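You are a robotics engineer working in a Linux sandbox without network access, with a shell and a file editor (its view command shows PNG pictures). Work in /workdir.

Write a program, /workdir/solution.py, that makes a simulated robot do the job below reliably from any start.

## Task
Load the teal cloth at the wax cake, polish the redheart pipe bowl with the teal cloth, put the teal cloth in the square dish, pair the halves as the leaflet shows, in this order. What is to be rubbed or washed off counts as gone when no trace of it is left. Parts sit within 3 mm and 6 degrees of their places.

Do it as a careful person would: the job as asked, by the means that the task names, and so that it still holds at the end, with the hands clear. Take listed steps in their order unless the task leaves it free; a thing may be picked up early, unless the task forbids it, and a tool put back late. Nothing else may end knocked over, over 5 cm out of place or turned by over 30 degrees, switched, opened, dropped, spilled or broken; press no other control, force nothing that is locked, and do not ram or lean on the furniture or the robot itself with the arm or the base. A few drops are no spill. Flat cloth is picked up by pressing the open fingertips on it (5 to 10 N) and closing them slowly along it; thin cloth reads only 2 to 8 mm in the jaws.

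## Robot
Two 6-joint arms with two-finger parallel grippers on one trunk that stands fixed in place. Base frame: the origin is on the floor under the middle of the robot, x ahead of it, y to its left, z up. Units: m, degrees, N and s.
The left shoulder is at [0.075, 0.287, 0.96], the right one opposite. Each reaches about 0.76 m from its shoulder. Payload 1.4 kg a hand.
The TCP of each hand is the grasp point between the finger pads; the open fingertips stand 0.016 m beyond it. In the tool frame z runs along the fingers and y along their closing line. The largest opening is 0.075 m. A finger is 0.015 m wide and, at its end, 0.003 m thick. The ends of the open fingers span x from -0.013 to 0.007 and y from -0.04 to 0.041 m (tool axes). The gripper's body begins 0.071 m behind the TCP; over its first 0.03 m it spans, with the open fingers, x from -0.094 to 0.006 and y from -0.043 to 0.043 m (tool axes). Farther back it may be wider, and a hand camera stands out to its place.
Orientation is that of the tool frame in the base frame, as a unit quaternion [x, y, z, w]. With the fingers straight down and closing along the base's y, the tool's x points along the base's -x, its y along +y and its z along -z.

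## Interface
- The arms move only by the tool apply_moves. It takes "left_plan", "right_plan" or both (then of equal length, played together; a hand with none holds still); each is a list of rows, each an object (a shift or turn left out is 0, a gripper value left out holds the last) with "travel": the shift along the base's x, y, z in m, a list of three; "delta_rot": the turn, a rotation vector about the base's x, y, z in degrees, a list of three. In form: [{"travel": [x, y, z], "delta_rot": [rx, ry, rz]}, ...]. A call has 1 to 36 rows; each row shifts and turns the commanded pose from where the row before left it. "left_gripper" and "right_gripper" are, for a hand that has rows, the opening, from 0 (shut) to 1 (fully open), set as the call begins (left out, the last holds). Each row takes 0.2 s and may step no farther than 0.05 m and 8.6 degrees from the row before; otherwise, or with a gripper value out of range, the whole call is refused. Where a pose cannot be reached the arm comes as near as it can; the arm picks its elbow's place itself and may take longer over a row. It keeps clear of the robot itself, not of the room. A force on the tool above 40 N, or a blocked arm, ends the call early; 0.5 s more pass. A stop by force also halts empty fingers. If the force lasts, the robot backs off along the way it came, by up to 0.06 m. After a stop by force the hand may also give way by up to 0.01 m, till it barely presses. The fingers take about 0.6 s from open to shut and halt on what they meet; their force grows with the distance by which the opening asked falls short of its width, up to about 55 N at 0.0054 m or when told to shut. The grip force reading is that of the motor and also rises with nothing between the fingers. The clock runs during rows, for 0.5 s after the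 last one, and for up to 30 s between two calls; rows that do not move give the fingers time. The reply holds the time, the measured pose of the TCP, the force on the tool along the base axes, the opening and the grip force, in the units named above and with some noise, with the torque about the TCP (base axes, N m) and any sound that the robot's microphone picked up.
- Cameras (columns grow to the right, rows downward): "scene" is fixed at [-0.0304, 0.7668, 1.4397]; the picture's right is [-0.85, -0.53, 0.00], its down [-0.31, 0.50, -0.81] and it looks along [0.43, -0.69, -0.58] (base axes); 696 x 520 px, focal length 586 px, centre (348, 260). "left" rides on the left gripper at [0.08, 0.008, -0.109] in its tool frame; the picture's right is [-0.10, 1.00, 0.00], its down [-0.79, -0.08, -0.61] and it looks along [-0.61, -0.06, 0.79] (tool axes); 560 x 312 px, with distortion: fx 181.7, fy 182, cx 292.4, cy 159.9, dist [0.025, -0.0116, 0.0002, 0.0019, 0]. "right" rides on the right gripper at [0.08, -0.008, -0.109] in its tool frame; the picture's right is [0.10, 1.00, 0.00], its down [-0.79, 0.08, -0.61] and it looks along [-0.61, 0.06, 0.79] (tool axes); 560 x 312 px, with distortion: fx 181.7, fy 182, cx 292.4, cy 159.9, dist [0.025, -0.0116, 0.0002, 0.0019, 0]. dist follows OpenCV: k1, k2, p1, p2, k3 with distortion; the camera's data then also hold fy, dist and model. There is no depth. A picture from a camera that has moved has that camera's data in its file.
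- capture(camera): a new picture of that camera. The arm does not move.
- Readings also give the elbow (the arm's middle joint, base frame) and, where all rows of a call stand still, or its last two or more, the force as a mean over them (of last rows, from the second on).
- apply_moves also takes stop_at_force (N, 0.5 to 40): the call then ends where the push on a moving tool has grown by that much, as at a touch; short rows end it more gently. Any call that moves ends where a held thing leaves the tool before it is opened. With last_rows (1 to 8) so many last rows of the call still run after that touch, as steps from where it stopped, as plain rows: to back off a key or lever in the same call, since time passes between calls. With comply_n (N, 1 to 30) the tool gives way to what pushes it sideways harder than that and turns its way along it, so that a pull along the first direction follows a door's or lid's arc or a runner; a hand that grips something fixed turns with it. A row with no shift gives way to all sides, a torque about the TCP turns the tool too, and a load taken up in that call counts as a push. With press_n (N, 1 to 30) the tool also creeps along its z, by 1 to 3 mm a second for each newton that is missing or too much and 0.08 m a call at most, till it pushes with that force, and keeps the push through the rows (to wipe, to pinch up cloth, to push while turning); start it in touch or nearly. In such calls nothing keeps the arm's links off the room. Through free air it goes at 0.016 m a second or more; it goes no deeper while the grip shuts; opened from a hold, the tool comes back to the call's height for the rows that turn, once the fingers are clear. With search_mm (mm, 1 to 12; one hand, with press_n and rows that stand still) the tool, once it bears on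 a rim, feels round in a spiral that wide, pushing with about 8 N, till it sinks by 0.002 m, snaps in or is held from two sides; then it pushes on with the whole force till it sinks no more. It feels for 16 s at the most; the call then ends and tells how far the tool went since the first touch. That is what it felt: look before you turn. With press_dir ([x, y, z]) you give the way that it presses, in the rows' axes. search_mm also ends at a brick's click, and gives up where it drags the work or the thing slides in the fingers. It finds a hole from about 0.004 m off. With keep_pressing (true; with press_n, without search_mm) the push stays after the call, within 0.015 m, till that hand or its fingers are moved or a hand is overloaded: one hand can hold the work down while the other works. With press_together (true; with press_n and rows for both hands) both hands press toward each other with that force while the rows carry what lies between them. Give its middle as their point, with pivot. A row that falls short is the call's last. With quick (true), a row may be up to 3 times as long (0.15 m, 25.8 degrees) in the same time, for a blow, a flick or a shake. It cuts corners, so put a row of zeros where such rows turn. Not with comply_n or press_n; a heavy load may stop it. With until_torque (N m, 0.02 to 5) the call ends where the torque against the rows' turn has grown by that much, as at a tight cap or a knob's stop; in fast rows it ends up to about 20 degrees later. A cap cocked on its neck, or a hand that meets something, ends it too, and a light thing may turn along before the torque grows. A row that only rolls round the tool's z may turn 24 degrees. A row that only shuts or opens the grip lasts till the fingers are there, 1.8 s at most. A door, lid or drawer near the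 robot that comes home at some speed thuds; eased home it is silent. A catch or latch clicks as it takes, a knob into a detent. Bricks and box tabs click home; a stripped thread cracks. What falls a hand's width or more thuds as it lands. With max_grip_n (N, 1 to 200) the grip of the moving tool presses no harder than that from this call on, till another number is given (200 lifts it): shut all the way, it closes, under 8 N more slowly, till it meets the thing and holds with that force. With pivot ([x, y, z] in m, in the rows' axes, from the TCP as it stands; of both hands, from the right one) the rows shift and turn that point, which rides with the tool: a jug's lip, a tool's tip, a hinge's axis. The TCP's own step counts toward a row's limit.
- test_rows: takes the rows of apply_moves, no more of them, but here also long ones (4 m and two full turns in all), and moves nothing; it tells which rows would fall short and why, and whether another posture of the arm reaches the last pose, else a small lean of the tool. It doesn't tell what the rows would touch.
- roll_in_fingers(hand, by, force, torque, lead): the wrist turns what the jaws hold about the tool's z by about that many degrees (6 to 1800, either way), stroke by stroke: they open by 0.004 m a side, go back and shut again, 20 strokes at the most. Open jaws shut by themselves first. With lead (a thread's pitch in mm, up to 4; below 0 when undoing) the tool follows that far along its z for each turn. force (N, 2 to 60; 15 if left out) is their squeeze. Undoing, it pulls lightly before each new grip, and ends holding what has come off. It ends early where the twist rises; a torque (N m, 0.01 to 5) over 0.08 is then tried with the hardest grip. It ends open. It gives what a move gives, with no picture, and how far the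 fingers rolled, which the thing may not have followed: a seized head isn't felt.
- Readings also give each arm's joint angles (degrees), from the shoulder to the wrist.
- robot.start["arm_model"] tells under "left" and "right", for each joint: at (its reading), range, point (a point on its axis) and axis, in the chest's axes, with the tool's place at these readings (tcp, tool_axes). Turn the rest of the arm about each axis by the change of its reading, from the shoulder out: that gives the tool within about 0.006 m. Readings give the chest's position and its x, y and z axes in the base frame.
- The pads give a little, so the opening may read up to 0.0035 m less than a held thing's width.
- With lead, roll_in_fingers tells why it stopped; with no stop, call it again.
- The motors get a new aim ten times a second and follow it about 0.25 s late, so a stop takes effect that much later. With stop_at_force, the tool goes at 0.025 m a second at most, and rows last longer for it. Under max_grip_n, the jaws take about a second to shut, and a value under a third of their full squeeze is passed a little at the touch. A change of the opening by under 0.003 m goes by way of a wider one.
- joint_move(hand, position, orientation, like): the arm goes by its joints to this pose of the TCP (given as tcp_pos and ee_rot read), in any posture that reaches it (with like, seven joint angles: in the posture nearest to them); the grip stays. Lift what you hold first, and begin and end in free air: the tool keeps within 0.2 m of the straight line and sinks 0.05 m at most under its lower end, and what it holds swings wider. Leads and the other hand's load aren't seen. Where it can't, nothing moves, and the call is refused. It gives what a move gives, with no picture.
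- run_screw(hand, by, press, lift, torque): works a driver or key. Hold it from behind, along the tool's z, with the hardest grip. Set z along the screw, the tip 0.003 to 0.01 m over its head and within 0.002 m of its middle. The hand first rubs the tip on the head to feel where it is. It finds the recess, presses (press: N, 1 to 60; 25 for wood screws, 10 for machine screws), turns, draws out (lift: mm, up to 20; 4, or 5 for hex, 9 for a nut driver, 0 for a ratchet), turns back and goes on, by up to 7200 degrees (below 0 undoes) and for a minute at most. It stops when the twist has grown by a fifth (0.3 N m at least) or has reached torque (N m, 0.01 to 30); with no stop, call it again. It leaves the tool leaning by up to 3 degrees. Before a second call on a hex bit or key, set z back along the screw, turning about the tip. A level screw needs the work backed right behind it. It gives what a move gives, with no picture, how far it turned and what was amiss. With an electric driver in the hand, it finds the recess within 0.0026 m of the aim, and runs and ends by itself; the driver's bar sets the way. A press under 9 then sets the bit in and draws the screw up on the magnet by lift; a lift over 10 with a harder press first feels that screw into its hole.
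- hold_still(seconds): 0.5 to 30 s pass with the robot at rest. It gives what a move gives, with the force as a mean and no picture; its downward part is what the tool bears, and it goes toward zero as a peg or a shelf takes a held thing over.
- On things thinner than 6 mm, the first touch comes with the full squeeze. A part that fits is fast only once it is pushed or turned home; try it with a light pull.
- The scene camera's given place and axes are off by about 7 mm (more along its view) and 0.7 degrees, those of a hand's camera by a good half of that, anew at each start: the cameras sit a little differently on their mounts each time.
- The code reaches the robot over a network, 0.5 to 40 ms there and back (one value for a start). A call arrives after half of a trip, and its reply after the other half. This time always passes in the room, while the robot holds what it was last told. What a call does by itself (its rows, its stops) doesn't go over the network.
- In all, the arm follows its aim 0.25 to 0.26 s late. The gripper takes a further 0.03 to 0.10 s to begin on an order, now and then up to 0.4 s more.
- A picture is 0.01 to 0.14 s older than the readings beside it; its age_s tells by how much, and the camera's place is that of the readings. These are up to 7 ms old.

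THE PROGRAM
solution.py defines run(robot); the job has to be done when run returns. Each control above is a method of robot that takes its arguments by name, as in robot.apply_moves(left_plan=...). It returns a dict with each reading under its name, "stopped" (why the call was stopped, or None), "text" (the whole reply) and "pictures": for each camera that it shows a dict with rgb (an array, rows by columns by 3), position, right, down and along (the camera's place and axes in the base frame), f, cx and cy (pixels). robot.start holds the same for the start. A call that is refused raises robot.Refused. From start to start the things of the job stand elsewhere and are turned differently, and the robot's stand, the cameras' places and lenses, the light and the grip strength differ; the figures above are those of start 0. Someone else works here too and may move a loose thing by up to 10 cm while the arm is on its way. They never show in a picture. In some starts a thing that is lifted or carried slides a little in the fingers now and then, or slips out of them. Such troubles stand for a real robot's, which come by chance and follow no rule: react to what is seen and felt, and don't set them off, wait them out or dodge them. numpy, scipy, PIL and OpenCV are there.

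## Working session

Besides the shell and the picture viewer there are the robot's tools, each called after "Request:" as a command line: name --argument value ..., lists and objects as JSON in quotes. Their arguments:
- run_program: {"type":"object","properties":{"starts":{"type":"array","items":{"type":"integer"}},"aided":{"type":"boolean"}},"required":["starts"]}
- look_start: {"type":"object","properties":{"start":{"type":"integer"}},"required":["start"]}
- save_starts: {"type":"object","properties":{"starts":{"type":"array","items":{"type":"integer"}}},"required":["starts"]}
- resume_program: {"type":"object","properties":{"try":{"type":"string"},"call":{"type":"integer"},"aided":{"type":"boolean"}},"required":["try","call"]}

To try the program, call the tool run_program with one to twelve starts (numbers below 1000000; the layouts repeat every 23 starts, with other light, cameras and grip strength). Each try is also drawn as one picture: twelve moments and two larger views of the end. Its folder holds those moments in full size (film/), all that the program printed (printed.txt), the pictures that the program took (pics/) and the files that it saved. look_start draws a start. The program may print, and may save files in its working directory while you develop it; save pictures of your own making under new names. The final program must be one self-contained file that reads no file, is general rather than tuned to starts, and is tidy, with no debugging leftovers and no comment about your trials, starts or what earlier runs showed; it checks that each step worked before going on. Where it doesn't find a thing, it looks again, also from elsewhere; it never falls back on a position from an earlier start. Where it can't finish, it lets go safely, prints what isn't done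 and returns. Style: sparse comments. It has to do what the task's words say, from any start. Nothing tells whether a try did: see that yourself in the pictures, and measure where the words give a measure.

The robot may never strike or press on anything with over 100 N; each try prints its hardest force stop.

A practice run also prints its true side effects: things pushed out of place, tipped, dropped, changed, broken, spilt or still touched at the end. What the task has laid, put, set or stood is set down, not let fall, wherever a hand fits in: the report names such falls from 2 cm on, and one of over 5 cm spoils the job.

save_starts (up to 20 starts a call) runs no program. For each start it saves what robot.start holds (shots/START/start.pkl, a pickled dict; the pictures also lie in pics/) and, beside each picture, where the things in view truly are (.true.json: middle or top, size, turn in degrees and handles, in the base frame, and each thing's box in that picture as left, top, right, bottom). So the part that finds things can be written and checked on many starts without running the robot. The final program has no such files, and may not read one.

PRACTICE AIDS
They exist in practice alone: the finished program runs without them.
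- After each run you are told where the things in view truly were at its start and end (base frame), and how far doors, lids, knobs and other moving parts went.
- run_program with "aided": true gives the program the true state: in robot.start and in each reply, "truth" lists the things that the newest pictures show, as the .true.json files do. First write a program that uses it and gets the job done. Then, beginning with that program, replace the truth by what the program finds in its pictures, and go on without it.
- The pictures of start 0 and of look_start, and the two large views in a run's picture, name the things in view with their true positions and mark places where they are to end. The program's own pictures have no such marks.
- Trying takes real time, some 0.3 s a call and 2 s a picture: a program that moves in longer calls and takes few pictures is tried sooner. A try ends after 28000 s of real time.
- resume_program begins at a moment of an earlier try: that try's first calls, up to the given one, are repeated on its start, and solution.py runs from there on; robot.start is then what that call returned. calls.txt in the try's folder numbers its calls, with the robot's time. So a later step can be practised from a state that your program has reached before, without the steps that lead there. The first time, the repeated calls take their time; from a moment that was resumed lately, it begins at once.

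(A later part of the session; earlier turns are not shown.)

```bash
cd /workdir && cat src/g_hands.py
```

```text
from f_plan import *

GRIP = 40
WIGGLE = np.outer([0.6, 0.9, -1.2, -1.6, 1.6, 2., -1., 0.], np.eye(6)[4])
SURVEY = ((0.42, -25, 0.93, 32), (0.53, -28, 0.88, 35), (0.52, -8, 0.88, 35), (0.40, 15, 0.89, 15),
          (0.26, -5, 0.90, 5), (0.27, -55, 0.90, 5), (0.40, -50, 0.90, 20))


def polar(side, radius, outward, z, tilt):
    """A pose by its distance from the shoulder and its angle away from the robot's middle."""
    R = rz(side * outward)
    return pose(aim(side * outward, tilt), (0.06, 0.3 * side, z) + radius * R[:, 0])


def parked(side):
    return pose(aim(0, 10), (0.27, 0.38 * side, 0.93))


def hover(T):
    return shift(*(0.055 * UP - 0.03 * T[:3, 2] * (1, 1, 0))) @ T


class Hands(World):
    """Looking, picking up and setting down."""

    def park(self, arm):
        if norm(arm.T[:3, 3] - parked(arm.side)[:3, 3]) > 0.05:
            arm.travel(parked(arm.side), 0.075)

    def move(self, arm, T, height=0.06, **options):
        """Sends one hand somewhere, with the other out of its way."""
        if not self.other(arm).steadying:
            self.park(self.other(arm))
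        arm.travel(T, height, **options)

    def begin(self):
        racks = [self.overview(self.robot.start['pictures']['scene'])]
        for arm in self.arms:
            arm.jump(ik(arm.side, parked(arm.side)))
        for outward in (45, 15, -30):
            if max(rack.merit for rack in racks) < 0.7:
                for arm in self.arms:
                    arm.travel(polar(arm.side, 0.22, outward, 0.95, 10))
                racks.append(self.overview(self.robot.capture(camera='scene')['pictures']['scene']))
        rack = max(racks, key=lambda rack: rack.merit)
        trace('rack', rack.T[:3, 3] * 1e3, [round(r.merit, 2) for r in racks])  # dev
        if rack.merit < 0.45:
            raise Trouble('the rack was not found')
        self.rack = rack.moved(cov=spread(0.01, 0.01))
        for arm in self.arms:
            mounted = False
            for place in SURVEY:
                self.move(arm, polar(arm.side, *place))
                mounted = mounted or self.find_mount(arm)
                view = self.look(arm)
                trace(arm.name, 'survey', mounted, view.rack, view.score)  # dev

    def viewpoint(self, arm, point, veer=0):
        """A pose from which the hand's camera sees a point of the table just below the fingers."""
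        azimuth = np.degrees(np.arctan2(point[1] - 0.3 * arm.side, point[0] - 0.06)) + veer
        tilts = np.arange(5., 48, 3)
        R = aim(azimuth, tilts)
        eye = np.r_[point[:2], TABLE + 0.175] - np.outer(0.17 * np.tan(np.radians(tilts + 20)), rz(azimuth)[:, 0])
        poses = pose(R, eye - R @ arm.mount[:3, 3])
        fine = (joint_room(arm.joints(poses)) > 8) & (poses[:, 0, 3] > 0.25)
        return poses[fine.argmax()] if fine.any() else None

    def look_at(self, point, focus, veer=0):
        for arm in sorted(self.arms, key=lambda a: (a.held is not None, -a.side * point[1])):
            T = self.viewpoint(arm, point, veer)
            if T is not None and not arm.steadying:
                self.move(arm, T, opening=None if arm.held else OPEN)
                return self.look(arm, focus)

    def sight(self, arm, name):
        return name in self.look(arm, [name]).fresh

    def lose(self, name):
        if name in self.things:
            self.things[name].trust = min(self.things[name].trust, 0.2)
        raise Trouble(f'the {name} is not where it was')

    def find(self, name):
        """A thing whose place is unsure is looked for round where it last was, then all over the table."""
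        points = []
        if name in self.last_seen:
            points += [(self.last_seen[name] + d, veer) for d, veer in zip([0, 0, *ring(0.09, 4)], (0, 35, 0, 0, 0, 0))]
        points += [(np.array([x, y, TABLE]), 0) for y in (-0.2, -0.4, 0., 0.2, 0.4) for x in (0.5, 0.7, 0.3)]
        for point, veer in points:
            if name in self.things and self.things[name].trust > 0.5:
                return self.things[name]
            trace('seeking', name, point * 1e3)  # dev
            self.look_at(point, [name], veer)
        raise Trouble(f'the {name} was not found')

    def reach_for(self, arm, name, grasp):
        """Brings the open fingers round a part in steps, with a look after each."""
        planned = self.things[name].T
        self.move(arm, hover(planned @ grasp.T), opening=OPEN)
        if not self.sight(arm, name):
            self.lose(name)
        for height in (0.028, 0.) if grasp.gap >= PICK_GAP else (0.028, 0.014, 0.):
            moved = between(planned, self.things[name].T)
            if norm(moved[:3]) > 0.012 or norm(moved[3:]) > 12:
                raise Trouble(f'the {name} has moved')
            arm.go(shift(z=height) @ self.things[name].T @ grasp.T, 0.012, opening=grasp.gap)
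            for _ in range(3):
                seen = self.sight(arm, name)
                if name not in self.things or not seen and height > 0.02 and self.things[name].trust < 0.4:
                    self.lose(name)
                goal = shift(z=height) @ self.things[name].T @ grasp.T
                trace('reach', height, seen, self.things[name].merit, arm.miss(goal, TIP))  # dev
                across = 1.5 if grasp.gap >= PICK_GAP else 0.8
                if arm.settle(goal, TIP, (across, across, 4 if height else 1.5), 2.5) == 0 or grasp.gap >= PICK_GAP:
                    break
        if norm(arm.miss(goal, TIP)[:3]) > 0.004:
            raise Trouble(f'the fingers did not get round the {name}')

    def take_hold(self, arm, name, grasp):
        self.reach_for(arm, name, grasp)
        arm.grip(0, GRIP)
        trace('shut', arm.gap * 1e3)  # dev
        if abs(arm.gap - grasp.width) > 0.003:
            raise Trouble(f'the grip on the {name} is not square')

    def pick(self, arm, name, grasp):
        self.take_hold(arm, name, grasp)
        self.sight(arm, name)
        part = self.things.pop(name)
        T = inv(arm.T) @ part.T
        trace('in hand', between(inv(grasp.T), T))  # dev
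        axis = T[:3, np.abs(T[1, :3]).argmax()]
        T[:3, :3] = turn(np.degrees(np.cross(axis, (0, np.sign(axis[1]), 0)))) @ T[:3, :3]
        T[1, 3] -= apply(T, (0, 0, part.shape.middle[2]))[1]
        arm.held = Body(part.shape, T, material=part.material)
        arm.held.name, arm.held.grasped, arm.held.width, arm.held.merit = name, T, arm.gap, part.merit

    def watch(self, arm, focus=()):
        """A look with something in the hand."""
        if not self.still_holds(arm):
            raise Trouble(f'the {arm.held.name} slipped out of the fingers')
        return self.look(arm, focus)

    def carry(self, arm, place):
        self.move(arm, place @ inv(arm.held.T), 0.065)
        self.watch(arm)

    def bring(self, arm, place, step=0.01, **options):
        arm.follow(arm.line(arm.within_reach(place @ inv(arm.held.T), arm.held.T[:3, 3]), step), rest=1, **options)
        self.watch(arm)

    def off(self, arm, place):
        """How the held part lies in the frame of its place."""
        return between(np.eye(4), inv(place) @ arm.T @ arm.held.T)

    def height_over(self, arm, place):
        return apply(inv(place) @ arm.T @ arm.held.T, arm.held.shape.points)[:, 2].min()

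    def release(self, arm, T, gap):
        held, arm.held = arm.held, None
        self.things[held.name] = part = held.moved(T, 4 * FLAT)
        self.last_seen[held.name] = part.middle
        part.trust = 0.8
        arm.relax(rest=4, opening=gap)
        arm.go(shift(z=0.03) @ arm.T, 0.012)
        self.sight(arm, held.name)

    def put_down(self, arm, place, gap):
        self.carry(arm, shift(z=0.035) @ place)
        self.bring(arm, shift(z=0.006) @ place)
        for _ in range(3):
            height = self.height_over(arm, place)
            trace('down', self.off(arm, place), height * 1e3, arm.held.merit)  # dev
            if height < 0.0012:
                break
            arm.go(shift(z=-height - 0.0015) @ arm.T, 0.004, touching=True)
            self.watch(arm)
        T = arm.T @ arm.held.T
        self.release(arm, on_table(T[0, 3], T[1, 3], yaw_of(T)), gap)

    def line_up(self, arm, place, mm):
        """Holds the part at a place in the air, above all true across the rack."""
        for _ in range(4):
            trace('over', self.off(arm, place), arm.held.merit)  # dev
            if arm.settle(place @ inv(arm.held.T), arm.held.T[:3, 3], mm, (2, 2, 0.9), 2) == 0:
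                return
            self.watch(arm)

    def lowered(self, arm, depth, place):
        """Joint angles that lower the part by the shoulder alone, while the wrist keeps it in line with a place."""
        T = place.copy()
        T[2, 3] = (arm.T @ arm.held.T)[2, 3] - depth
        return arm.correction(T @ inv(arm.held.T), arm.held.T[:3, 3], np.sqrt(np.diag(spread((30, 0.3, 0.3), (3, 30, 0.7)))), [1, 4, 5])

    def holding(self, arm, place):
        return arm.joints(arm.within_reach(place @ inv(arm.held.T), arm.held.T[:3, 3]))

    def seat_bowl(self, arm, home):
        """The bowl's low end dips into the pocket, slides along it to the rail, and then the high end drops in."""
        def at(x, z, dip):
            return home @ pose(ry(dip), (x, 0, z))

        self.carry(arm, at(-0.012, 0.035, DIP))
        for attempt in range(5):
            self.bring(arm, at(-0.006, 0.013, DIP), 0.007)
            self.line_up(arm, at(-0.006, 0.0115, DIP), (2.5, 0.55, 2.2))
            down = [self.lowered(arm, self.off(arm, home)[2] - z, at(0, 0, DIP)) for z in (0., -0.004)]
            path = np.vstack([np.linspace(arm.q, down[0], 6)[1:], np.linspace(*down, 8) + WIGGLE])
            arm.follow(path, touching=True, rest=1)
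            self.watch(arm)
            trace('dipped', self.off(arm, home), arm.force)  # dev
            if self.off(arm, home)[2] > 0.0056:
                continue
            ahead = [self.holding(arm, at(*step)) for step in ((0.005, 0., DIP - 2), (0.003, -0.003, 0), (0., -0.006, 0))]
            path = np.vstack([np.linspace(arm.q, ahead[0], 6)[1:], np.linspace(*ahead[:2], 3)[1:], np.linspace(*ahead[1:], 8) + WIGGLE / 2])
            arm.follow(path, touching=True, rest=1)
            self.watch(arm)
            trace('sunk', self.off(arm, home), arm.force)  # dev
            if apply(inv(home) @ arm.T @ arm.held.T, (-LENGTH / 2, 0, 0))[2] < 0.0025:
                break
        self.release(arm, home, RACK_GAP)

    def seat_stem(self, arm, home):
        """The stem comes down on the bowl's slope and slides on it to the rail."""
        level = self.rack.T[:3, :3]
        self.carry(arm, shift(*level @ (-0.008, 0, 0.025)) @ home)
        for attempt in range(4):
            self.bring(arm, shift(*level @ (-0.002, 0, 0.008)) @ home, 0.007)
            self.line_up(arm, shift(*level @ (-0.002, 0, 0.0055)) @ home, (2.2, 0.55, 2.2))
            down = self.lowered(arm, self.height_over(arm, home) + 0.003, arm.T @ arm.held.T)
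            arm.follow(np.linspace(arm.q, down, 5)[1:], touching=True, rest=1)
            self.watch(arm)
            trace('down', self.off(arm, home), self.height_over(arm, home) * 1e3, arm.force)  # dev
            arm.follow(np.linspace(arm.q, self.holding(arm, home @ shift(0.0035, 0, -0.001)), 5)[1:], touching=True, rest=1)
            self.watch(arm)
            off = self.off(arm, home)
            trace('slid', off, self.height_over(arm, home) * 1e3, arm.force)  # dev
            if abs(off[1]) < 0.0015 and abs(off[5]) < 3 and self.height_over(arm, home) < 0.003:
                break
        self.release(arm, home, RACK_GAP)

    def home(self, name):
        wood, kind = name.split()
        return self.rack.T @ POCKETS[wood] @ (SEAT if kind == 'stem' else np.eye(4))

    def planner(self, name):
        return Planner(self, [name, name.replace('stem', 'bowl')])

    def move_part(self, name, route, finish):
        """Follows a route leg by leg, planning anew each time the part lies on the table."""
        for _ in range(5):
            leg = route(self.find(name).T)
            trace('LEG', name, leg.arm.name, leg.last, leg.cost, 'tilt', np.degrees(np.arccos(-leg.grasp.T[2, 2])), 'gap', leg.grasp.gap * 1e3, leg.place[:2, 3] * 1e3, yaw_of(leg.place))  # dev
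            if not np.isfinite(leg.cost):
                raise Trouble(f'no hand can get at the {name}')
            self.pick(leg.arm, name, leg.grasp)
            if leg.last:
                return finish(leg)
            self.put_down(leg.arm, leg.place, leg.grasp.gap)
        raise Trouble(f'the {name} did not get to its place')

    def pair(self, name):
        kind, home = name.split()[1], self.home(name)
        seat = self.seat_bowl if kind == 'bowl' else self.seat_stem
        self.move_part(name, lambda T: self.planner(name).route_home(kind, T, home), lambda leg: seat(leg.arm, home))
        trace('DONE', name, between(home, self.things[name].T), self.things[name].merit, true(name))  # dev

    def recover(self):
        """Back to empty hands above the table; the cloth alone stays in its hand."""
        for arm in self.arms:
            held, arm.steadying = arm.held, False
            if held and not self.still_holds(arm):
                self.last_seen[held.name], arm.held = arm.T[:3, 3], None
            if not arm.held and arm.lowest(arm.T) < 0.05:
                arm.relax(rest=3, opening=max(arm.gap + 0.012, RACK_GAP))
            arm.rise(0.065, 0.012)
        for arm in self.arms:
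            if arm.held and arm.held.shape.solids:
                self.set_aside(arm)

    def still_holds(self, arm):
        return abs(arm.gap - arm.held.width) < 0.01 if arm.held.shape.solids else arm.gap > 0.0012

    def set_aside(self, arm):
        planner = Planner(self)
        places, extra = planner.staging()
        cost = planner.cost(arm, places @ inv(arm.held.T), PICK_GAP) + extra + 10 * norm(places[:, :3, 3] - arm.T[:3, 3])
        self.put_down(arm, places[cost.argmin()], arm.gap + 0.016)
```

```bash
cd /workdir && cat src/h_job.py; nproc; free -g; ls runs | tail -20
```

```text
from g_hands import *

BOWL = 'redheart bowl'
PINCH_GAP, PRESS = 0.045, 4
HANGING = Shape([], outline(rectangle((-0.04, 0.04), (-0.015, 0.015), 0.035), UP))
HOLD = grasp('bowl', 0, 45, back=0.011)
RUB = pose(ry(20) @ aim(90, 5), (0.006, 0, 0.003)) @ shift(*-TIP)


def tips_at(R, point):
    return pose(R, point) @ shift(*-TIP)


class Job(Hands):
    """The steps of the task. The right hand works the cloth while the left one steadies the bowl."""

    def easiest(self, arm, point, azimuths, gap, skip, turn_cost=0.):
        """The most upright comfortable pose with the fingertips at a point."""
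        azimuth, tilt = np.meshgrid(azimuths, np.arange(4, 42, 3))
        poses = tips_at(aim(azimuth, tilt), point)
        cost = Planner(self, skip).cost(arm, poses, gap) + 0.1 * tilt + turn_cost
        if not np.isfinite(cost.min()):
            raise Trouble(f'the {arm.name} hand cannot get at the {skip[0]}')
        return poses.reshape(-1, 4, 4)[cost.argmin()]

    def beside(self, arm, T):
        """Above a pose and to the side nearer the arm, so that the hanging cloth hides nothing there."""
        poses = shift(z=0.07) @ T @ pose(p=[(0, -0.06, 0), (0, 0.06, 0)])
        return poses[norm(poses[:, :2, 3] - (0.3, 0.3 * arm.side)).argmin()]

    def take_cloth(self):
        arm = self.right
        cloth, skew = self.find('cloth'), np.tile([0, -12, 12, -25, 25], 2)
        T = self.easiest(arm, cloth.middle, yaw_of(cloth.T) + np.repeat([0, 180], 5) + skew, PINCH_GAP, ['cloth'], 0.12 * np.abs(skew))
        self.move(arm, shift(z=0.035) @ hover(T), opening=OPEN)
        self.look(arm, ['cloth'])
        if self.things['cloth'].trust < 0.5 or norm(self.things['cloth'].middle - cloth.middle) > 0.015:
            raise Trouble('the cloth has moved')
        T = shift(*self.things['cloth'].middle - cloth.middle) @ T
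        arm.go(shift(z=0.025) @ T, 0.015, opening=PINCH_GAP)
        view = self.look(arm)
        if view.sample(view.maps['teal'], view.project(apply(T, TIP) + ring(0.012, 8))).mean() < 0.5:
            self.lose('cloth')
        arm.go(shift(z=0.007) @ T, 0.008)
        arm.settle(shift(z=0.005) @ T, TIP, (3, 3, 3), 4)
        arm.go(shift(z=-0.014) @ T, 0.005, touching=True)
        arm.send(rest=10, opening=0, max_grip_n=7)
        arm.send(rest=3, opening=0, max_grip_n=200)
        trace('pinch', arm.gap * 1e3, 'tilt', np.degrees(np.arccos(-T[2, 2])), arm.force, arm.miss(T, TIP))  # dev
        self.things.pop('cloth')
        arm.held = Body(HANGING, shift(*TIP))
        arm.held.name = 'cloth'
        arm.go(shift(z=0.07) @ T, 0.01)
        self.watch(arm)

    def scrub(self, arm, face, T, reach, rounds):
        """Presses the cloth on a face and moves it to and fro along the face's x; gives the distance that it slid.

        The arm is soft, so it also leans into each stroke, by as much as the last strokes fell short.
        """
        along, across, normal = face[:3, :3].T
        arm.go(shift(*0.012 * normal) @ T, 0.01)
        arm.settle(shift(*0.012 * normal) @ T, TIP, 3, 4, 2)
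        drive, aside, way, at, distance = {1: 1.5, -1: 1.5}, 0., 1, 0., 0.
        path = [arm.lean(arm.joints(shift(*z * normal) @ T), -push * normal, TIP) for z, push in ((0.007, 0), (0.003, 0), (0, 1), (0, 2.5), (0, PRESS))]
        for lap in range(rounds):
            for _ in range(1 if lap < 4 else 3):
                for s, share in ((-0.6, 0.7), (0., 1), (0.6, 1), (1, 1), (1, 1)):
                    q = arm.joints(shift(*way * s * reach * along) @ T)
                    path.append(arm.lean(q, way * share * drive[way] * along + aside * across - PRESS * normal, TIP))
                way = -way
            arm.follow(path, touching=True)
            x, y, z = -arm.miss(T, TIP)[:3] @ face[:3, :3]
            trace('scrub', np.array([x, y, z]) * 1e3, drive[-way], aside, arm.force, arm.gap * 1e3)  # dev
            if z < -0.007 or not self.still_holds(arm):
                break
            drive[-way] = np.clip(drive[-way] + 130 * (reach + way * x), 0, 2 * PRESS)
            aside = np.clip(aside - 70 * y, -2, 2)
            distance, at, path = distance + abs(x - at) * (1 if lap < 4 else 3), x, []
        arm.go(shift(*0.04 * normal) @ T, 0.012)
        return distance

    def load_cloth(self):
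        arm = self.right
        wax = self.find('wax')
        top = apply(wax.T, (0, 0, 0.032))
        T = self.easiest(arm, top, yaw_of(wax.T) + np.arange(0, 360, 15), 0.004, ['wax'])
        self.move(arm, self.beside(arm, T), 0.045)
        if 'wax' not in self.watch(arm, ['wax']).fresh:
            self.lose('wax')
        if norm(self.things['wax'].middle - wax.middle) > 0.015:
            raise Trouble('the wax has moved')
        T = shift(*self.things['wax'].middle - wax.middle) @ T
        arm.go(shift(z=0.04) @ T, 0.015)
        if self.scrub(arm, wax.T @ pose(rz(90)), T, 0.02, 6) < 0.1:
            self.lose('wax')
        self.watch(arm)

    def bench_costs(self, planner, places):
        cost = planner.cost(self.left, places @ HOLD.T, HOLD.gap) + planner.cost(self.right, places @ SEAT @ RUB, 0.004)
        return cost + 20 * ramp(norm(places[..., :3, 3] - self.things['wax'].middle), 0.19, 0.1)

    def bench_bowl(self):
        """Puts the bowl where one hand can hold it and the other rub it."""
        self.find('wax')

        def route(start):
            planner = Planner(self, [BOWL])
            places, extra = planner.staging()
            cost = extra + self.bench_costs(planner, places)
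            best = np.argsort(cost)[:25]
            return planner.route('bowl', start, places[best], lambda grasps: planner.costs(grasps, places[best]) + 2 * cost[best, None])

        self.move_part(BOWL, route, lambda leg: self.put_down(leg.arm, leg.place, leg.grasp.gap))

    def haze(self, view):
        """How grey the bowl is, as its green over its red."""
        bowl = self.things[BOWL]
        inside = cv2.erode(view.cover(bowl.pieces()[:1]).astype(np.uint8), np.ones((5, 5))) > 0
        return view.tint[inside & ~view.hidden, 0]

    def polish(self):
        left, right = self.arms
        self.take_hold(left, BOWL, HOLD)
        left.steadying = True
        for lap in range(3):
            view = self.look(left, [BOWL])
            trace('red', lap, np.percentile(self.haze(view), [5, 25, 50, 75, 95]) * 100)  # dev
            face = self.things[BOWL].T @ SEAT
            T, normal = face @ RUB, face[:3, 2]
            if lap == 0:
                right.travel(shift(*0.05 * normal + 0.03 * face[:3, 0]) @ T, 0.045)
                right.go(shift(*0.035 * normal) @ T, 0.015)
                self.watch(right)
            distance = self.scrub(right, face, T, 0.01, 7)
            trace('rubbed', distance * 1e3)  # dev
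        self.park(right)
        view = self.look(left, [BOWL])
        trace('red', np.percentile(self.haze(view), [5, 25, 50, 75, 95]) * 100)  # dev
        left.steadying = False
        left.relax(rest=4, opening=PICK_GAP)
        left.go(hover(left.T), 0.012)
        self.look(left, [BOWL])

    def put_cloth(self):
        arm = self.right
        dish = self.find('dish')
        T = self.easiest(arm, apply(dish.T, (0, 0, 0.016)), yaw_of(dish.T) + np.array([90, -90, 0, 180]), 0.03, ['dish'], np.array([0, 0, 4, 4]))
        self.move(arm, shift(z=0.09) @ T, 0.045)
        self.watch(arm, ['dish'])
        if self.things['dish'].trust < 0.5 or norm(self.things['dish'].middle - dish.middle) > 0.015:
            raise Trouble('the dish has moved')
        T = shift(*self.things['dish'].middle - dish.middle) @ T
        arm.go(shift(z=0.04) @ T, 0.015)
        arm.settle(shift(z=0.04) @ T, TIP, (2, 2, 8), 5)
        arm.go(T, 0.007, touching=True)
        arm.held = None
        arm.relax(rest=4, opening=0.03)
        arm.go(shift(z=0.1) @ T, 0.015)
        self.look(arm, ['dish', 'cloth'])
        trace('cloth in dish', apply(inv(self.things['dish'].T), self.things['cloth'].middle) * 1e3)  # dev

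    def persist(self, step, *arguments, tries=4):
        """Does a step, and after any trouble clears up and tries it again."""
        for attempt in range(tries):
            try:
                if attempt:
                    self.recover()
                return step(*arguments)
            except Trouble as trouble:
                trace('TROUBLE', trouble)  # dev
                last = trouble
        raise last
2
               total        used        free      shared  buff/cache   available
Mem:               3           0           3           0           0           3
Swap:              0           0           0
009_start11
009_start12
009_start14
009_start19
009_start2
009_start6
010_start0
011_start0
012_start0
013_start0
014_start0
015_start0
016_start0
016_start3
017_start0
017_start1
017_start13
017_start4
017_start7
017_start9
```

```bash
cd /workdir && cat dev.py vis.py sn.py snm.py t2.py truth.py ht.py; ls runs/017_start0; cat runs/017_start0/printed.txt | head -30
```

```text
import pickle, time, os, glob, json, sys
import numpy as np
class Rec:
    """dev-only proxy that logs calls and replies"""
    def __init__(s, robot):
        s.r=robot; s.start=robot.start; s.Refused=robot.Refused; s.log=[('start',{},s.strip(robot.start))]; s.truth={}; s.snaps=[]; s.t=0
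        s.note(robot.start); s.first=dict(s.truth)
        import hooks; hooks.S['rec']=s
    def note(s,r):
        for t in r.get('truth',[]):
            if 'centre' in t: s.truth[t['name']]=t
    def strip(s,r):
        r=dict(r); r['pictures']={c:{k:v for k,v in p.items() if k!='rgb'} for c,p in r.get('pictures',{}).items()}
        return r
    def __getattr__(s,name):
        def f(**kw):
            try: r=getattr(s.r,name)(**kw)
            except s.Refused as e:
                s.log.append((name,kw,{'refused':str(e)})); raise
            s.log.append((name,kw,s.strip(r))); s.note(r); s.t=r.get('t',s.t)
            if len(s.log)%40==0: s.save()
            return r
        return f
    def save(s):
        import gzip
        pickle.dump(s.log,open('log.pkl','wb')); pickle.dump(s.snaps,gzip.open('snaps.pkl.gz','wb',1))
def load(run):
    import cv2
    d=sorted(glob.glob(f'/workdir/runs/{run}') or glob.glob(f'/workdir/runs/{run}*'))[0]
    log=pickle.load(open(d+'/log.pkl','rb'))
    files=sorted(glob.glob(d+'/pics/*.png'),key=lambda f:int(os.path.basename(f).split('_')[0]))
    first=[f for f in files if os.path.basename(f).startswith('000')]; rest=[f for f in files if f not in first]
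    k=0
    for i,(n,kw,r) in enumerate(log):
        for c,p in r.get('pictures',{}).items():
            if i==0: p['file']=[f for f in first if c in os.path.basename(f)][0] if first else None
            else:
                p['file']=rest[k]; k+=1; assert c in p['file'],(i,c,p['file'])
    return log
def pic(p):
    import cv2
    return dict(p,rgb=cv2.imread(p['file'])[...,::-1].copy())
from exp import *
import json,cv2,glob,mos,truth as TR
def V(f):
    f=f[:-4] if f.endswith('.png') else f
    j=json.load(open(f+'.json')); j['rgb']=cv2.imread(f+'.png')[...,::-1]; v=View(j); v.file=f; return v
def tpose(t):
    c=t['centre']; return on_table(c[0],c[1],t['yaw'])@shift(.0014*('stem' in t['name']))
def draw(v,bodies,scale=3,crop=None,blockers=(),rot=True,gamma=.8,lumps=False,mask=True):
    im=(255*(v.rgb[...,::-1]/255)**gamma).astype(np.uint8)
    if mask: im[v.hidden]=im[v.hidden]*.7+np.array([70,20,0])
    im=cv2.resize(im,None,fx=scale,fy=scale,interpolation=cv2.INTER_CUBIC)
    pt=lambda p: tuple(np.rint(((p+.5)*scale-.5)*8).astype(int).tolist())
    for b in bodies:
        X,uv,n,e=edge_points(v,b,blockers)
        for p in uv: cv2.circle(im,pt(p),5,(0,255,0) if b.support>.6 else (0,0,255),-1,cv2.LINE_AA,3)
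        if lumps:
            for s in b.shape.lumps:
                for p in v.project(apply(b.T,s.points)): cv2.circle(im,pt(p),6,(255,255,0),-1,cv2.LINE_AA,3)
    if crop is not None:
        c=(np.array(crop)*scale).astype(int).clip(0); im=im[c[1]:c[3],c[0]:c[2]]
    return np.ascontiguousarray(im[::-1,::-1]) if rot else im
def save(ims,cols): mos.mosaic(ims,'v/a.jpg',cols,1)
def tname(n): return {'wax':'wax cake','dish':'square dish'}.get(n,n.replace(' ',' pipe '))
"""sn.py RUN picture-numbers [cols scale crop]: overlays of the program's own fits"""
from vis import *
import gzip,pickle
def snaps(run):
    d=sorted(glob.glob(f'/workdir/runs/{run}') or glob.glob(f'/workdir/runs/{run}*'))[0]
    return dev.load(run),pickle.load(gzip.open(d+'/snaps.pkl.gz'))
def view_of(log,s):
    v=View(dev.pic(log[s['call']][2]['pictures'][s['arm']])); v.T=s['T']; v.hidden=np.unpackbits(s['hidden']).reshape(v.hidden.shape)>0; return v
def overlay(log,s,k,scale=1,crop=None,marks=True):
    v=view_of(log,s); B=[Body(SHAPES['rack'],s['rack'])]; B[0].support=1
    for n,(T,su,m,t) in s['things'].items():
        b=Body(SHAPES[n.split()[-1]],T); b.support=float(n in s['fresh']); B.append(b)
    if s['held']:
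        b=Body(SHAPES[s['held'][0].split()[-1]],s['held'][1]); b.support=s['held'][2]; B.append(b); v.hidden[:]=False
    im=draw(v,B if marks else [],scale,crop,B,mask=False); cv2.putText(im,f"p{k} {s['arm'][0]} {s['score']:.2f}",(4,18),0,.6,(0,0,255),2); return im
if __name__=='__main__':
    a=sys.argv; log,S=snaps(a[1]); crop=eval(a[5]) if len(a)>5 else None
    save([overlay(log,S[abs(k)-1],abs(k),float(a[4]) if len(a)>4 else 1,crop,k>0) for k in eval(a[2])],int(a[3]) if len(a)>3 else 3)
"""snm.py cols scale crop RUN:pics ... : overlays from several runs"""
from sn import *
a=sys.argv; ims=[]
for spec in a[4:]:
    run,pics=spec.split(':'); log,S=snaps(run)
    ims+=[overlay(log,S[abs(k)-1],abs(k),float(a[2]),eval(a[3]),k>0) for k in eval(pics+',')]
save(ims,int(a[1]))
from surv import *
from f_plan import *
import time
def fake_world(s):
    T,st=TR.load(s); f=type('F',(),{'start':st})(); w=World(f); c=np.array(T['teal cloth']['centre'])
    w.rack=Body(SHAPES['rack'],on_table(c[0]+.13,c[1]+.108),material='wood')
    for n in PARTS+['wax','dish']: w.things[n]=Body(SHAPES[n.split()[-1]],tpose(T[tname(n)]))
    P=w.CELLS; w.bare[:]=(P[:,0]>.19)&(P[:,1]>w.rack.T[1,3]-.46)
    if 'bush board' in T: pass
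    return w,T
if __name__=='__main__':
  for s in map(int,sys.argv[1:]):
    w,T=fake_world(s); o=[]; t=time.time()
    for n in PARTS:
        wood,kind=n.split(); home=w.rack.T@POCKETS[wood]@(SEAT if kind=='stem' else np.eye(4)); txt=n[:3]+kind[0].upper()
        for leg in range(5):
            p=Planner(w,[n,wood+' bowl'] if kind=='stem' else [n]); r=p.route_home(kind,w.things[n].T,home)
            if not np.isfinite(r.cost): txt+=' NONE'; break
            arm,g,to,last,total=r; G=g.T
            if leg==0: txt+=f'[{total:.0f}]'
            txt+=f" {arm.name[0]}{'E' if g.width>.04 else '+' if G[0,0]<0 else '-'}{np.degrees(np.arcsin(G[2,0]*-1)):.0f}{'S' if .03<g.width<.04 else ''}{'n' if g.gap<.05 else ''}"; w.things[n].T=to
            if last: break
        w.things[n].T=home; o+=[txt] if 'NONE' in txt or float(txt.split('[')[1].split(']')[0])>23 or 'E' in txt or 'n' in txt else []
    print(s,f'{time.time()-t:.0f}s',' | '.join(o))
import json, pickle, numpy as np
def load(s):
    T={}
    for c in ['scene','left','right']:
        for t in json.load(open(f'/workdir/shots/{s}/pics/000_{c}.true.json'))['things']:
            if 'centre' in t: T[t['name']]=t
            elif t['name'] not in T: T[t['name']]=dict(t,centre=t['top'])
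    return T, pickle.load(open(f'/workdir/shots/{s}/start.pkl','rb'))
"""ht.py RUN first last: held-part estimate against truth (rack frame)"""
from sn import *
log,S=snaps(sys.argv[1]); c=np.array([t for t in log[0][2]['truth'] if t['name']=='teal cloth'][0]['centre'])
for k in range(int(sys.argv[2]),int(sys.argv[3])+1):
    s=S[k-1]
    if not s['held']: continue
    n,T,m=s['held']; t=[t for t in log[s['call']][2]['truth'] if t['name']==tname(n)]
    sh=SHAPES[n.split()[1]]; E=inv(s['rack'])@T; mid=apply(E,(-.0014*('stem' in n),0,.0174 if 'bowl' in n else .0134))
    print(k,s['call'],n[:3],'est',mid*1e3,rotvec(E),f'{m:.2f} {s["score"]:.2f}','true',t and ((np.array(t[0]['centre'])-c-(.130,.108,-.002))*1e3,{a:b for a,b in t[0].items() if a not in('name','centre','box','size','pixels')}))
calls.txt
film
film.png
log.pkl
pics
printed.txt
snaps.pkl.gz
solution.py
trace.txt
```

View /workdir/start0/pics/000_scene.png

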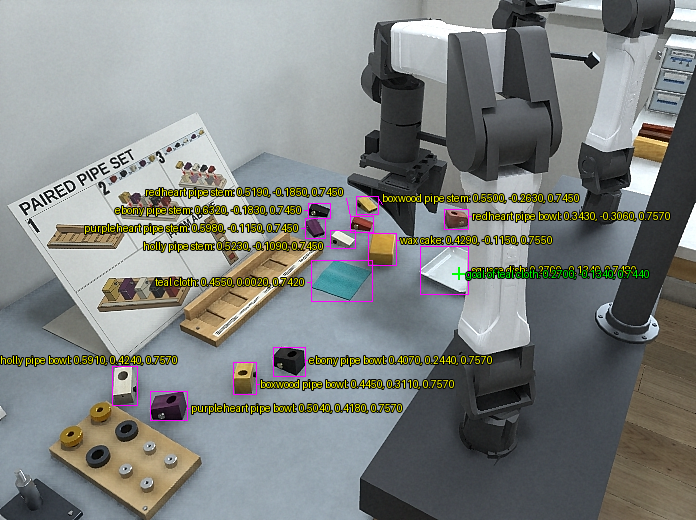

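```bash
cd /workdir && for s in 1 9; do echo == $s; grep -v "survey\|reach\|over\|shut" runs/017_start$s/trace.txt | cut -c1-150; done
```

```text
== 1
2 p0 t3 rack [644.6 76.9 740.0] [np.float64(0.92)]
33 p14 t61 LEG redheart bowl right True 14.84 tilt 38.00 gap 52.00 [644.8 -47.0] 0.07
44 p18 t76 in hand [-0.4 0.3 1.4 -0.4 0.1 -1.9]
52 p20 t88 slid [2.4 -0.2 -1.4 -0.1 3.2 -0.3] 0.90 0.89
55 p21 t91 slid [1.4 -0.1 -1.5 -0.1 2.0 -0.1] 0.89 0.73
61 p23 t95 slid [-1.8 0.2 1.9 0.2 -2.5 0.0] 0.87 0.87
63 p24 t99 slid [-3.4 -0.5 -4.8 -0.5 -4.6 -0.5] 0.87 0.86
63 p25 t99 dipped [-5.2 0.2 7.5 -0.8 0.4 0.1] [-13.8 -7.2 3.8]
65 p25 t101 slid [4.8 -0.1 -4.1 -0.0 2.6 -0.2] 0.86 0.92
79 p31 t114 dipped [-12.3 0.6 9.1 -0.1 7.9 0.4] [-16.7 -6.7 6.4]
95 p37 t128 dipped [-12.2 0.5 8.6 0.3 7.4 0.4] [-16.6 -6.5 6.0]
111 p43 t142 dipped [-11.5 0.3 9.5 0.5 7.6 0.5] [-13.8 -5.4 4.3]
127 p49 t157 dipped [-12.0 0.3 8.3 0.3 7.4 0.2] [-1.5 1.3 7.0]
130 p50 t160 DONE redheart bowl [-3.3 0.5 2.2 -0.6 1.0 0.0] 0.74 TRUE [0.0, -124.0, 27.0] 0.0 0
130 p50 t160 LEG boxwood bowl left True 11.78 tilt 45.00 gap 52.00 [644.5 200.6] 0.07
142 p54 t182 in hand [-2.4 -1.3 -0.1 3.2 -1.1 1.1]
158 p59 t204 slid [2.0 0.1 -2.4 0.2 3.0 -0.2] 0.83 0.75
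158 p60 t204 dipped [-12.9 0.5 2.9 0.4 10.1 0.7] [-9.2 3.4 3.5]
160 p60 t208 slid [3.6 0.7 -3.0 0.5 -1.0 0.1] 0.75 0.71
160 p61 t208 sunk [-4.3 1.4 0.2 0.4 -2.0 -0.2] [9.3 -1.6 -1.0]
163 p62 t213 DONE boxwood bowl [0.0 0.0 0.0 0.0 0.0 0.0] 0.00 TRUE [0.0, 123.0, 27.0] 0.0 0
163 p62 t213 LEG holly bowl left False 26.13 tilt 27.00 gap 66.90 [380.0 30.0] 15.00
175 p66 t230 in hand [0.5 -0.2 -0.3 0.9 0.8 0.3]
180 p68 t240 down [0.0 2.3 7.2 0.8 0.2 0.1] 6.97 0.65
182 p69 t242 down [1.0 1.8 1.9 0.6 0.2 0.1] 1.71 0.42
184 p70 t244 down [1.3 1.3 1.8 0.4 0.1 0.1] 1.65 0.42
189 p72 t252 LEG holly bowl left True 13.64 tilt 54.00 gap 52.00 [644.6 76.8] 0.07
199 p76 t272 in hand [-2.0 0.5 -0.8 0.1 -0.1 -0.5]
211 p81 t290 dipped [-8.6 0.6 3.8 -0.3 6.8 0.6] [-6.8 2.7 5.3]
213 p82 t295 sunk [2.3 -0.3 1.5 -0.0 -0.4 0.4] [9.1 -4.8 -2.9]
216 p83 t299 DONE holly bowl [0.0 0.0 0.0 0.0 0.0 0.0] 0.00 TRUE [0.0, -1.0, 27.0] 0.0 0
216 p83 t299 LEG redheart stem right True 10.06 tilt 52.00 gap 52.00 [644.8 -47.4] 0.26
227 p87 t320 in hand [-0.5 -0.0 0.4 0.3 -0.1 -0.3]
240 p92 t335 down [-5.7 0.6 1.4 0.5 1.2 -0.3] 0.76 [-6.1 -2.1 3.5]
242 p93 t337 slid [0.3 0.7 1.0 -0.3 0.6 0.1] 0.66 [-13.3 -4.7 2.9]
245 p94 t341 DONE redheart stem [1.3 0.6 0.4 -0.1 0.2 0.2] 0.80 TRUE [0.0, -124.0, 43.0] 1.0 0
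245 p94 t341 LEG boxwood stem right False 20.00 tilt 4.00 gap 52.00 [380.0 30.0] 30.00
256 p98 t354 in hand [-2.6 0.1 -1.6 0.2 -0.3 -0.0]
261 p100 t365 down [-0.1 -2.1 2.3 -0.3 -0.0 -0.2] 2.20 0.86
263 p101 t366 down [1.3 -2.0 -0.2 -0.2 -0.4 -0.2] -0.44 0.89
266 p102 t370 LEG boxwood stem left True 10.00 tilt 45.00 gap 52.00 [644.5 200.2] 0.26
278 p105 t395 TROUBLE the grip on the boxwood stem is not square
280 p105 t399 LEG boxwood stem left True 10.00 tilt 45.00 gap 52.00 [644.5 200.2] 0.26
289 p109 t413 in hand [-1.9 1.9 -1.1 -2.0 0.0 -1.1]
299 p113 t427 down [-4.9 1.0 0.6 -0.4 -0.1 0.9] 0.46 [-11.7 2.8 3.4]
301 p114 t429 slid [-0.1 0.1 0.6 -0.1 0.8 -0.2] 0.25 [-18.3 3.2 1.7]
304 p115 t433 DONE boxwood stem [-2.7 -0.0 1.9 -1.4 0.3 -1.4] 0.69 TRUE [0.0, 124.0, 43.0] -1.0 0
304 p115 t433 LEG holly stem right False 20.05 tilt 4.00 gap 52.00 [380.0 30.0] 30.00
314 p119 t448 in hand [-0.4 2.4 -0.7 -0.7 0.0 0.4]
319 p121 t457 down [-0.5 -0.3 3.7 -0.5 -0.0 -0.1] 3.60 0.37
321 p122 t459 down [-1.2 -0.3 2.7 -0.6 0.2 -0.1] 2.48 0.35
323 p123 t461 down [-1.2 -0.5 0.9 -1.2 0.5 -0.0] 0.46 0.34
326 p124 t465 LEG holly stem left True 10.05 tilt 52.00 gap 52.00 [644.6 76.4] 0.26
343 p128 t492 in hand [0.6 0.3 -1.1 0.5 -0.3 3.3]
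353 p132 t506 down [-2.1 -1.1 1.0 -0.5 0.2 0.4] 0.81 [-15.1 7.2 2.0]
355 p133 t509 slid [-2.0 -0.9 1.3 0.1 0.8 0.1] 0.95 [-18.7 7.4 2.6]
358 p134 t513 DONE holly stem [-2.2 -0.2 2.3 0.6 -1.8 -0.3] 0.48 TRUE [0.0, -2.0, 43.0] 0.0 0
== 9
2 p0 t3 rack [568.2 20.1 740.0] [np.float64(0.9)]
33 p14 t61 LEG redheart bowl right True 11.78 tilt 42.00 gap 52.00 [569.0 -103.7] 0.38
42 p18 t78 in hand [-1.0 0.4 -1.1 -0.4 0.4 0.3]
49 p21 t93 dipped [-4.8 0.6 5.1 1.1 6.5 -0.2] [-7.2 -3.7 3.9]
51 p21 t98 slid [3.3 -0.3 -5.8 -0.4 3.7 -0.4] 0.83 0.75
51 p22 t98 sunk [-8.6 0.1 3.1 -0.5 3.5 0.9] [7.7 2.4 0.8]
67 p28 t118 dipped [-9.9 0.5 6.5 0.1 7.1 0.4] [-12.9 -5.1 6.5]
69 p28 t120 slid [-0.6 -0.0 -0.8 -0.1 0.2 -0.3] 0.83 0.88
83 p34 t137 dipped [-10.0 0.4 7.7 -0.1 7.4 0.3] [-14.0 -5.3 7.2]
99 p39 t156 slid [2.7 -0.2 0.3 0.3 2.9 -0.3] 0.83 0.86
99 p40 t156 dipped [-11.6 0.1 3.6 0.1 9.6 0.3] [-3.9 -0.9 8.0]
101 p41 t162 sunk [-8.3 0.4 1.3 -1.0 1.3 0.6] [3.2 1.5 3.0]
104 p42 t166 DONE redheart bowl [-1.9 0.8 0.7 -0.5 -0.3 -0.6] 0.70 TRUE [0.0, -124.0, 27.0] 0.0 0
104 p42 t166 LEG boxwood bowl left True 11.78 tilt 42.00 gap 52.00 [567.4 143.9] 0.38
114 p46 t187 in hand [-3.0 0.1 -1.7 -0.0 0.2 0.0]
124 p50 t205 dipped [-4.3 0.2 3.1 -0.7 6.4 0.7] [-6.2 2.0 3.4]
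126 p51 t210 sunk [2.1 -0.3 0.2 0.2 -0.5 0.2] [9.1 -2.6 -2.5]
129 p52 t216 DONE boxwood bowl [-0.6 -0.2 0.4 -0.4 2.0 0.0] 0.78 TRUE [0.0, 123.0, 27.0] 0.0 0
129 p52 t216 LEG holly bowl left False 24.69 tilt 54.00 gap 66.90 [390.0 20.0] -105.00
131 p53 t220 TROUBLE the holly bowl is not where it was
131 p53 t220 seeking holly bowl [685.7 341.6 754.6]
133 p54 t224 LEG holly bowl left False 24.69 tilt 54.00 gap 66.90 [390.0 20.0] -105.00
145 p58 t242 in hand [-1.7 -0.3 0.3 0.6 -0.7 0.2]
150 p60 t254 down [-0.6 -0.3 4.6 0.2 0.1 -0.5] 4.58 0.91
152 p61 t256 down [-0.7 1.0 0.3 0.2 0.0 -0.5] 0.21 0.80
155 p62 t261 LEG holly bowl left True 12.69 tilt 45.00 gap 52.00 [568.2 20.1] 0.38
166 p66 t283 in hand [-1.5 0.4 0.4 -1.5 1.0 -2.0]
173 p69 t299 dipped [-4.8 -0.1 2.5 -0.8 6.7 0.8] [-10.8 7.4 2.1]
175 p70 t304 sunk [3.6 0.1 0.6 0.0 -0.9 0.4] [10.6 -6.5 -2.8]
178 p71 t309 DONE holly bowl [-0.3 0.6 -0.2 -0.2 -0.3 -0.4] 0.94 TRUE [0.0, 0.0, 27.0] 1.0 0
178 p71 t309 LEG redheart stem right True 10.00 tilt 38.00 gap 52.00 [569.1 -104.0] 0.50
191 p75 t335 in hand [-1.0 0.3 0.6 -0.3 -0.3 -0.7]
210 p82 t360 down [-1.5 -0.5 0.9 0.2 0.2 -0.0] 0.79 [-3.6 -1.9 3.2]
212 p83 t363 slid [0.6 0.0 1.1 -0.1 0.6 0.2] 0.84 [-16.7 -4.1 0.3]
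215 p84 t368 DONE redheart stem [1.5 0.1 -0.1 -0.1 -0.2 0.1] 0.92 TRUE [0.0, -124.0, 44.0] 0.0 0
215 p84 t368 LEG boxwood stem right False 20.00 tilt 4.00 gap 52.00 [330.0 20.0] -45.00
224 p88 t384 in hand [-0.8 -0.0 2.2 0.2 -0.4 0.2]
229 p90 t395 down [1.6 0.1 4.6 0.4 -0.3 -0.2] 4.37 0.86
231 p91 t398 down [2.1 0.2 -0.5 0.3 -0.3 0.1] -0.68 0.96
234 p92 t402 LEG boxwood stem left True 10.00 tilt 38.00 gap 52.00 [567.5 143.6] 0.50
245 p96 t424 in hand [0.5 0.4 1.9 -1.7 0.3 -0.9]
253 p98 t435 slid [0.4 -0.3 -3.1 -0.1 -3.8 -0.3] 0.77 0.77
264 p103 t443 down [-0.2 -1.5 11.3 -0.7 -1.7 0.2] 10.47 [-4.6 2.6 4.4]
266 p103 t446 slid [3.7 0.6 -3.2 0.5 5.5 0.6] 0.73 0.91
266 p104 t446 slid [-4.5 -1.4 12.2 -0.4 4.8 -1.2] 10.16 [-16.0 3.4 3.4]
273 p107 t451 down [-4.7 -0.3 2.3 -0.4 0.3 0.1] 2.12 [-7.5 1.9 3.1]
275 p107 t453 slid [-1.9 -0.4 1.8 -0.3 -0.9 -0.4] 0.56 0.64
275 p108 t453 slid [-2.0 0.2 2.1 0.3 0.3 0.6] 1.93 [-16.0 4.9 2.4]
278 p109 t457 DONE boxwood stem [-1.0 0.4 1.8 -0.8 0.1 0.5] 0.75 TRUE [0.0, 124.0, 44.0] 1.0 0
278 p109 t457 LEG holly stem right True 10.00 tilt 52.00 gap 52.00 [568.3 19.8] 0.50
292 p113 t477 in hand [-0.4 -1.6 0.7 2.9 -0.2 0.7]
311 p120 t498 down [-1.0 2.4 9.4 0.6 -0.2 -0.3] 9.18 [-14.7 -8.3 4.3]
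313 p121 t500 slid [4.6 4.2 10.3 0.8 -1.2 0.7] 9.66 [-3.8 -1.6 5.9]
329 p127 t512 down [-3.0 1.1 8.5 -0.9 -1.0 -0.5] 7.92 [-2.5 -1.3 6.2]
331 p128 t514 slid [6.6 1.4 10.7 0.7 -1.2 0.4] 10.03 [-14.3 -8.6 2.5]
347 p134 t526 down [-4.0 1.0 8.2 0.5 -0.2 -0.2] 8.05 [-13.1 -11.3 4.1]
349 p135 t528 slid [-1.8 1.4 9.1 0.3 0.2 0.5] 8.97 [-14.3 -9.3 2.8]
365 p141 t540 down [-1.7 1.4 8.5 0.0 -0.9 -0.4] 8.15 [-2.8 -3.3 4.2]
367 p142 t542 slid [2.7 2.3 9.9 0.2 -0.6 0.1] 9.56 [-15.2 -9.9 1.6]
370 p143 t545 DONE holly stem [0.0 0.0 0.0 0.0 0.0 0.0] 0.00 TRUE [9.0, 2.0, 46.0] -1.0 14
```

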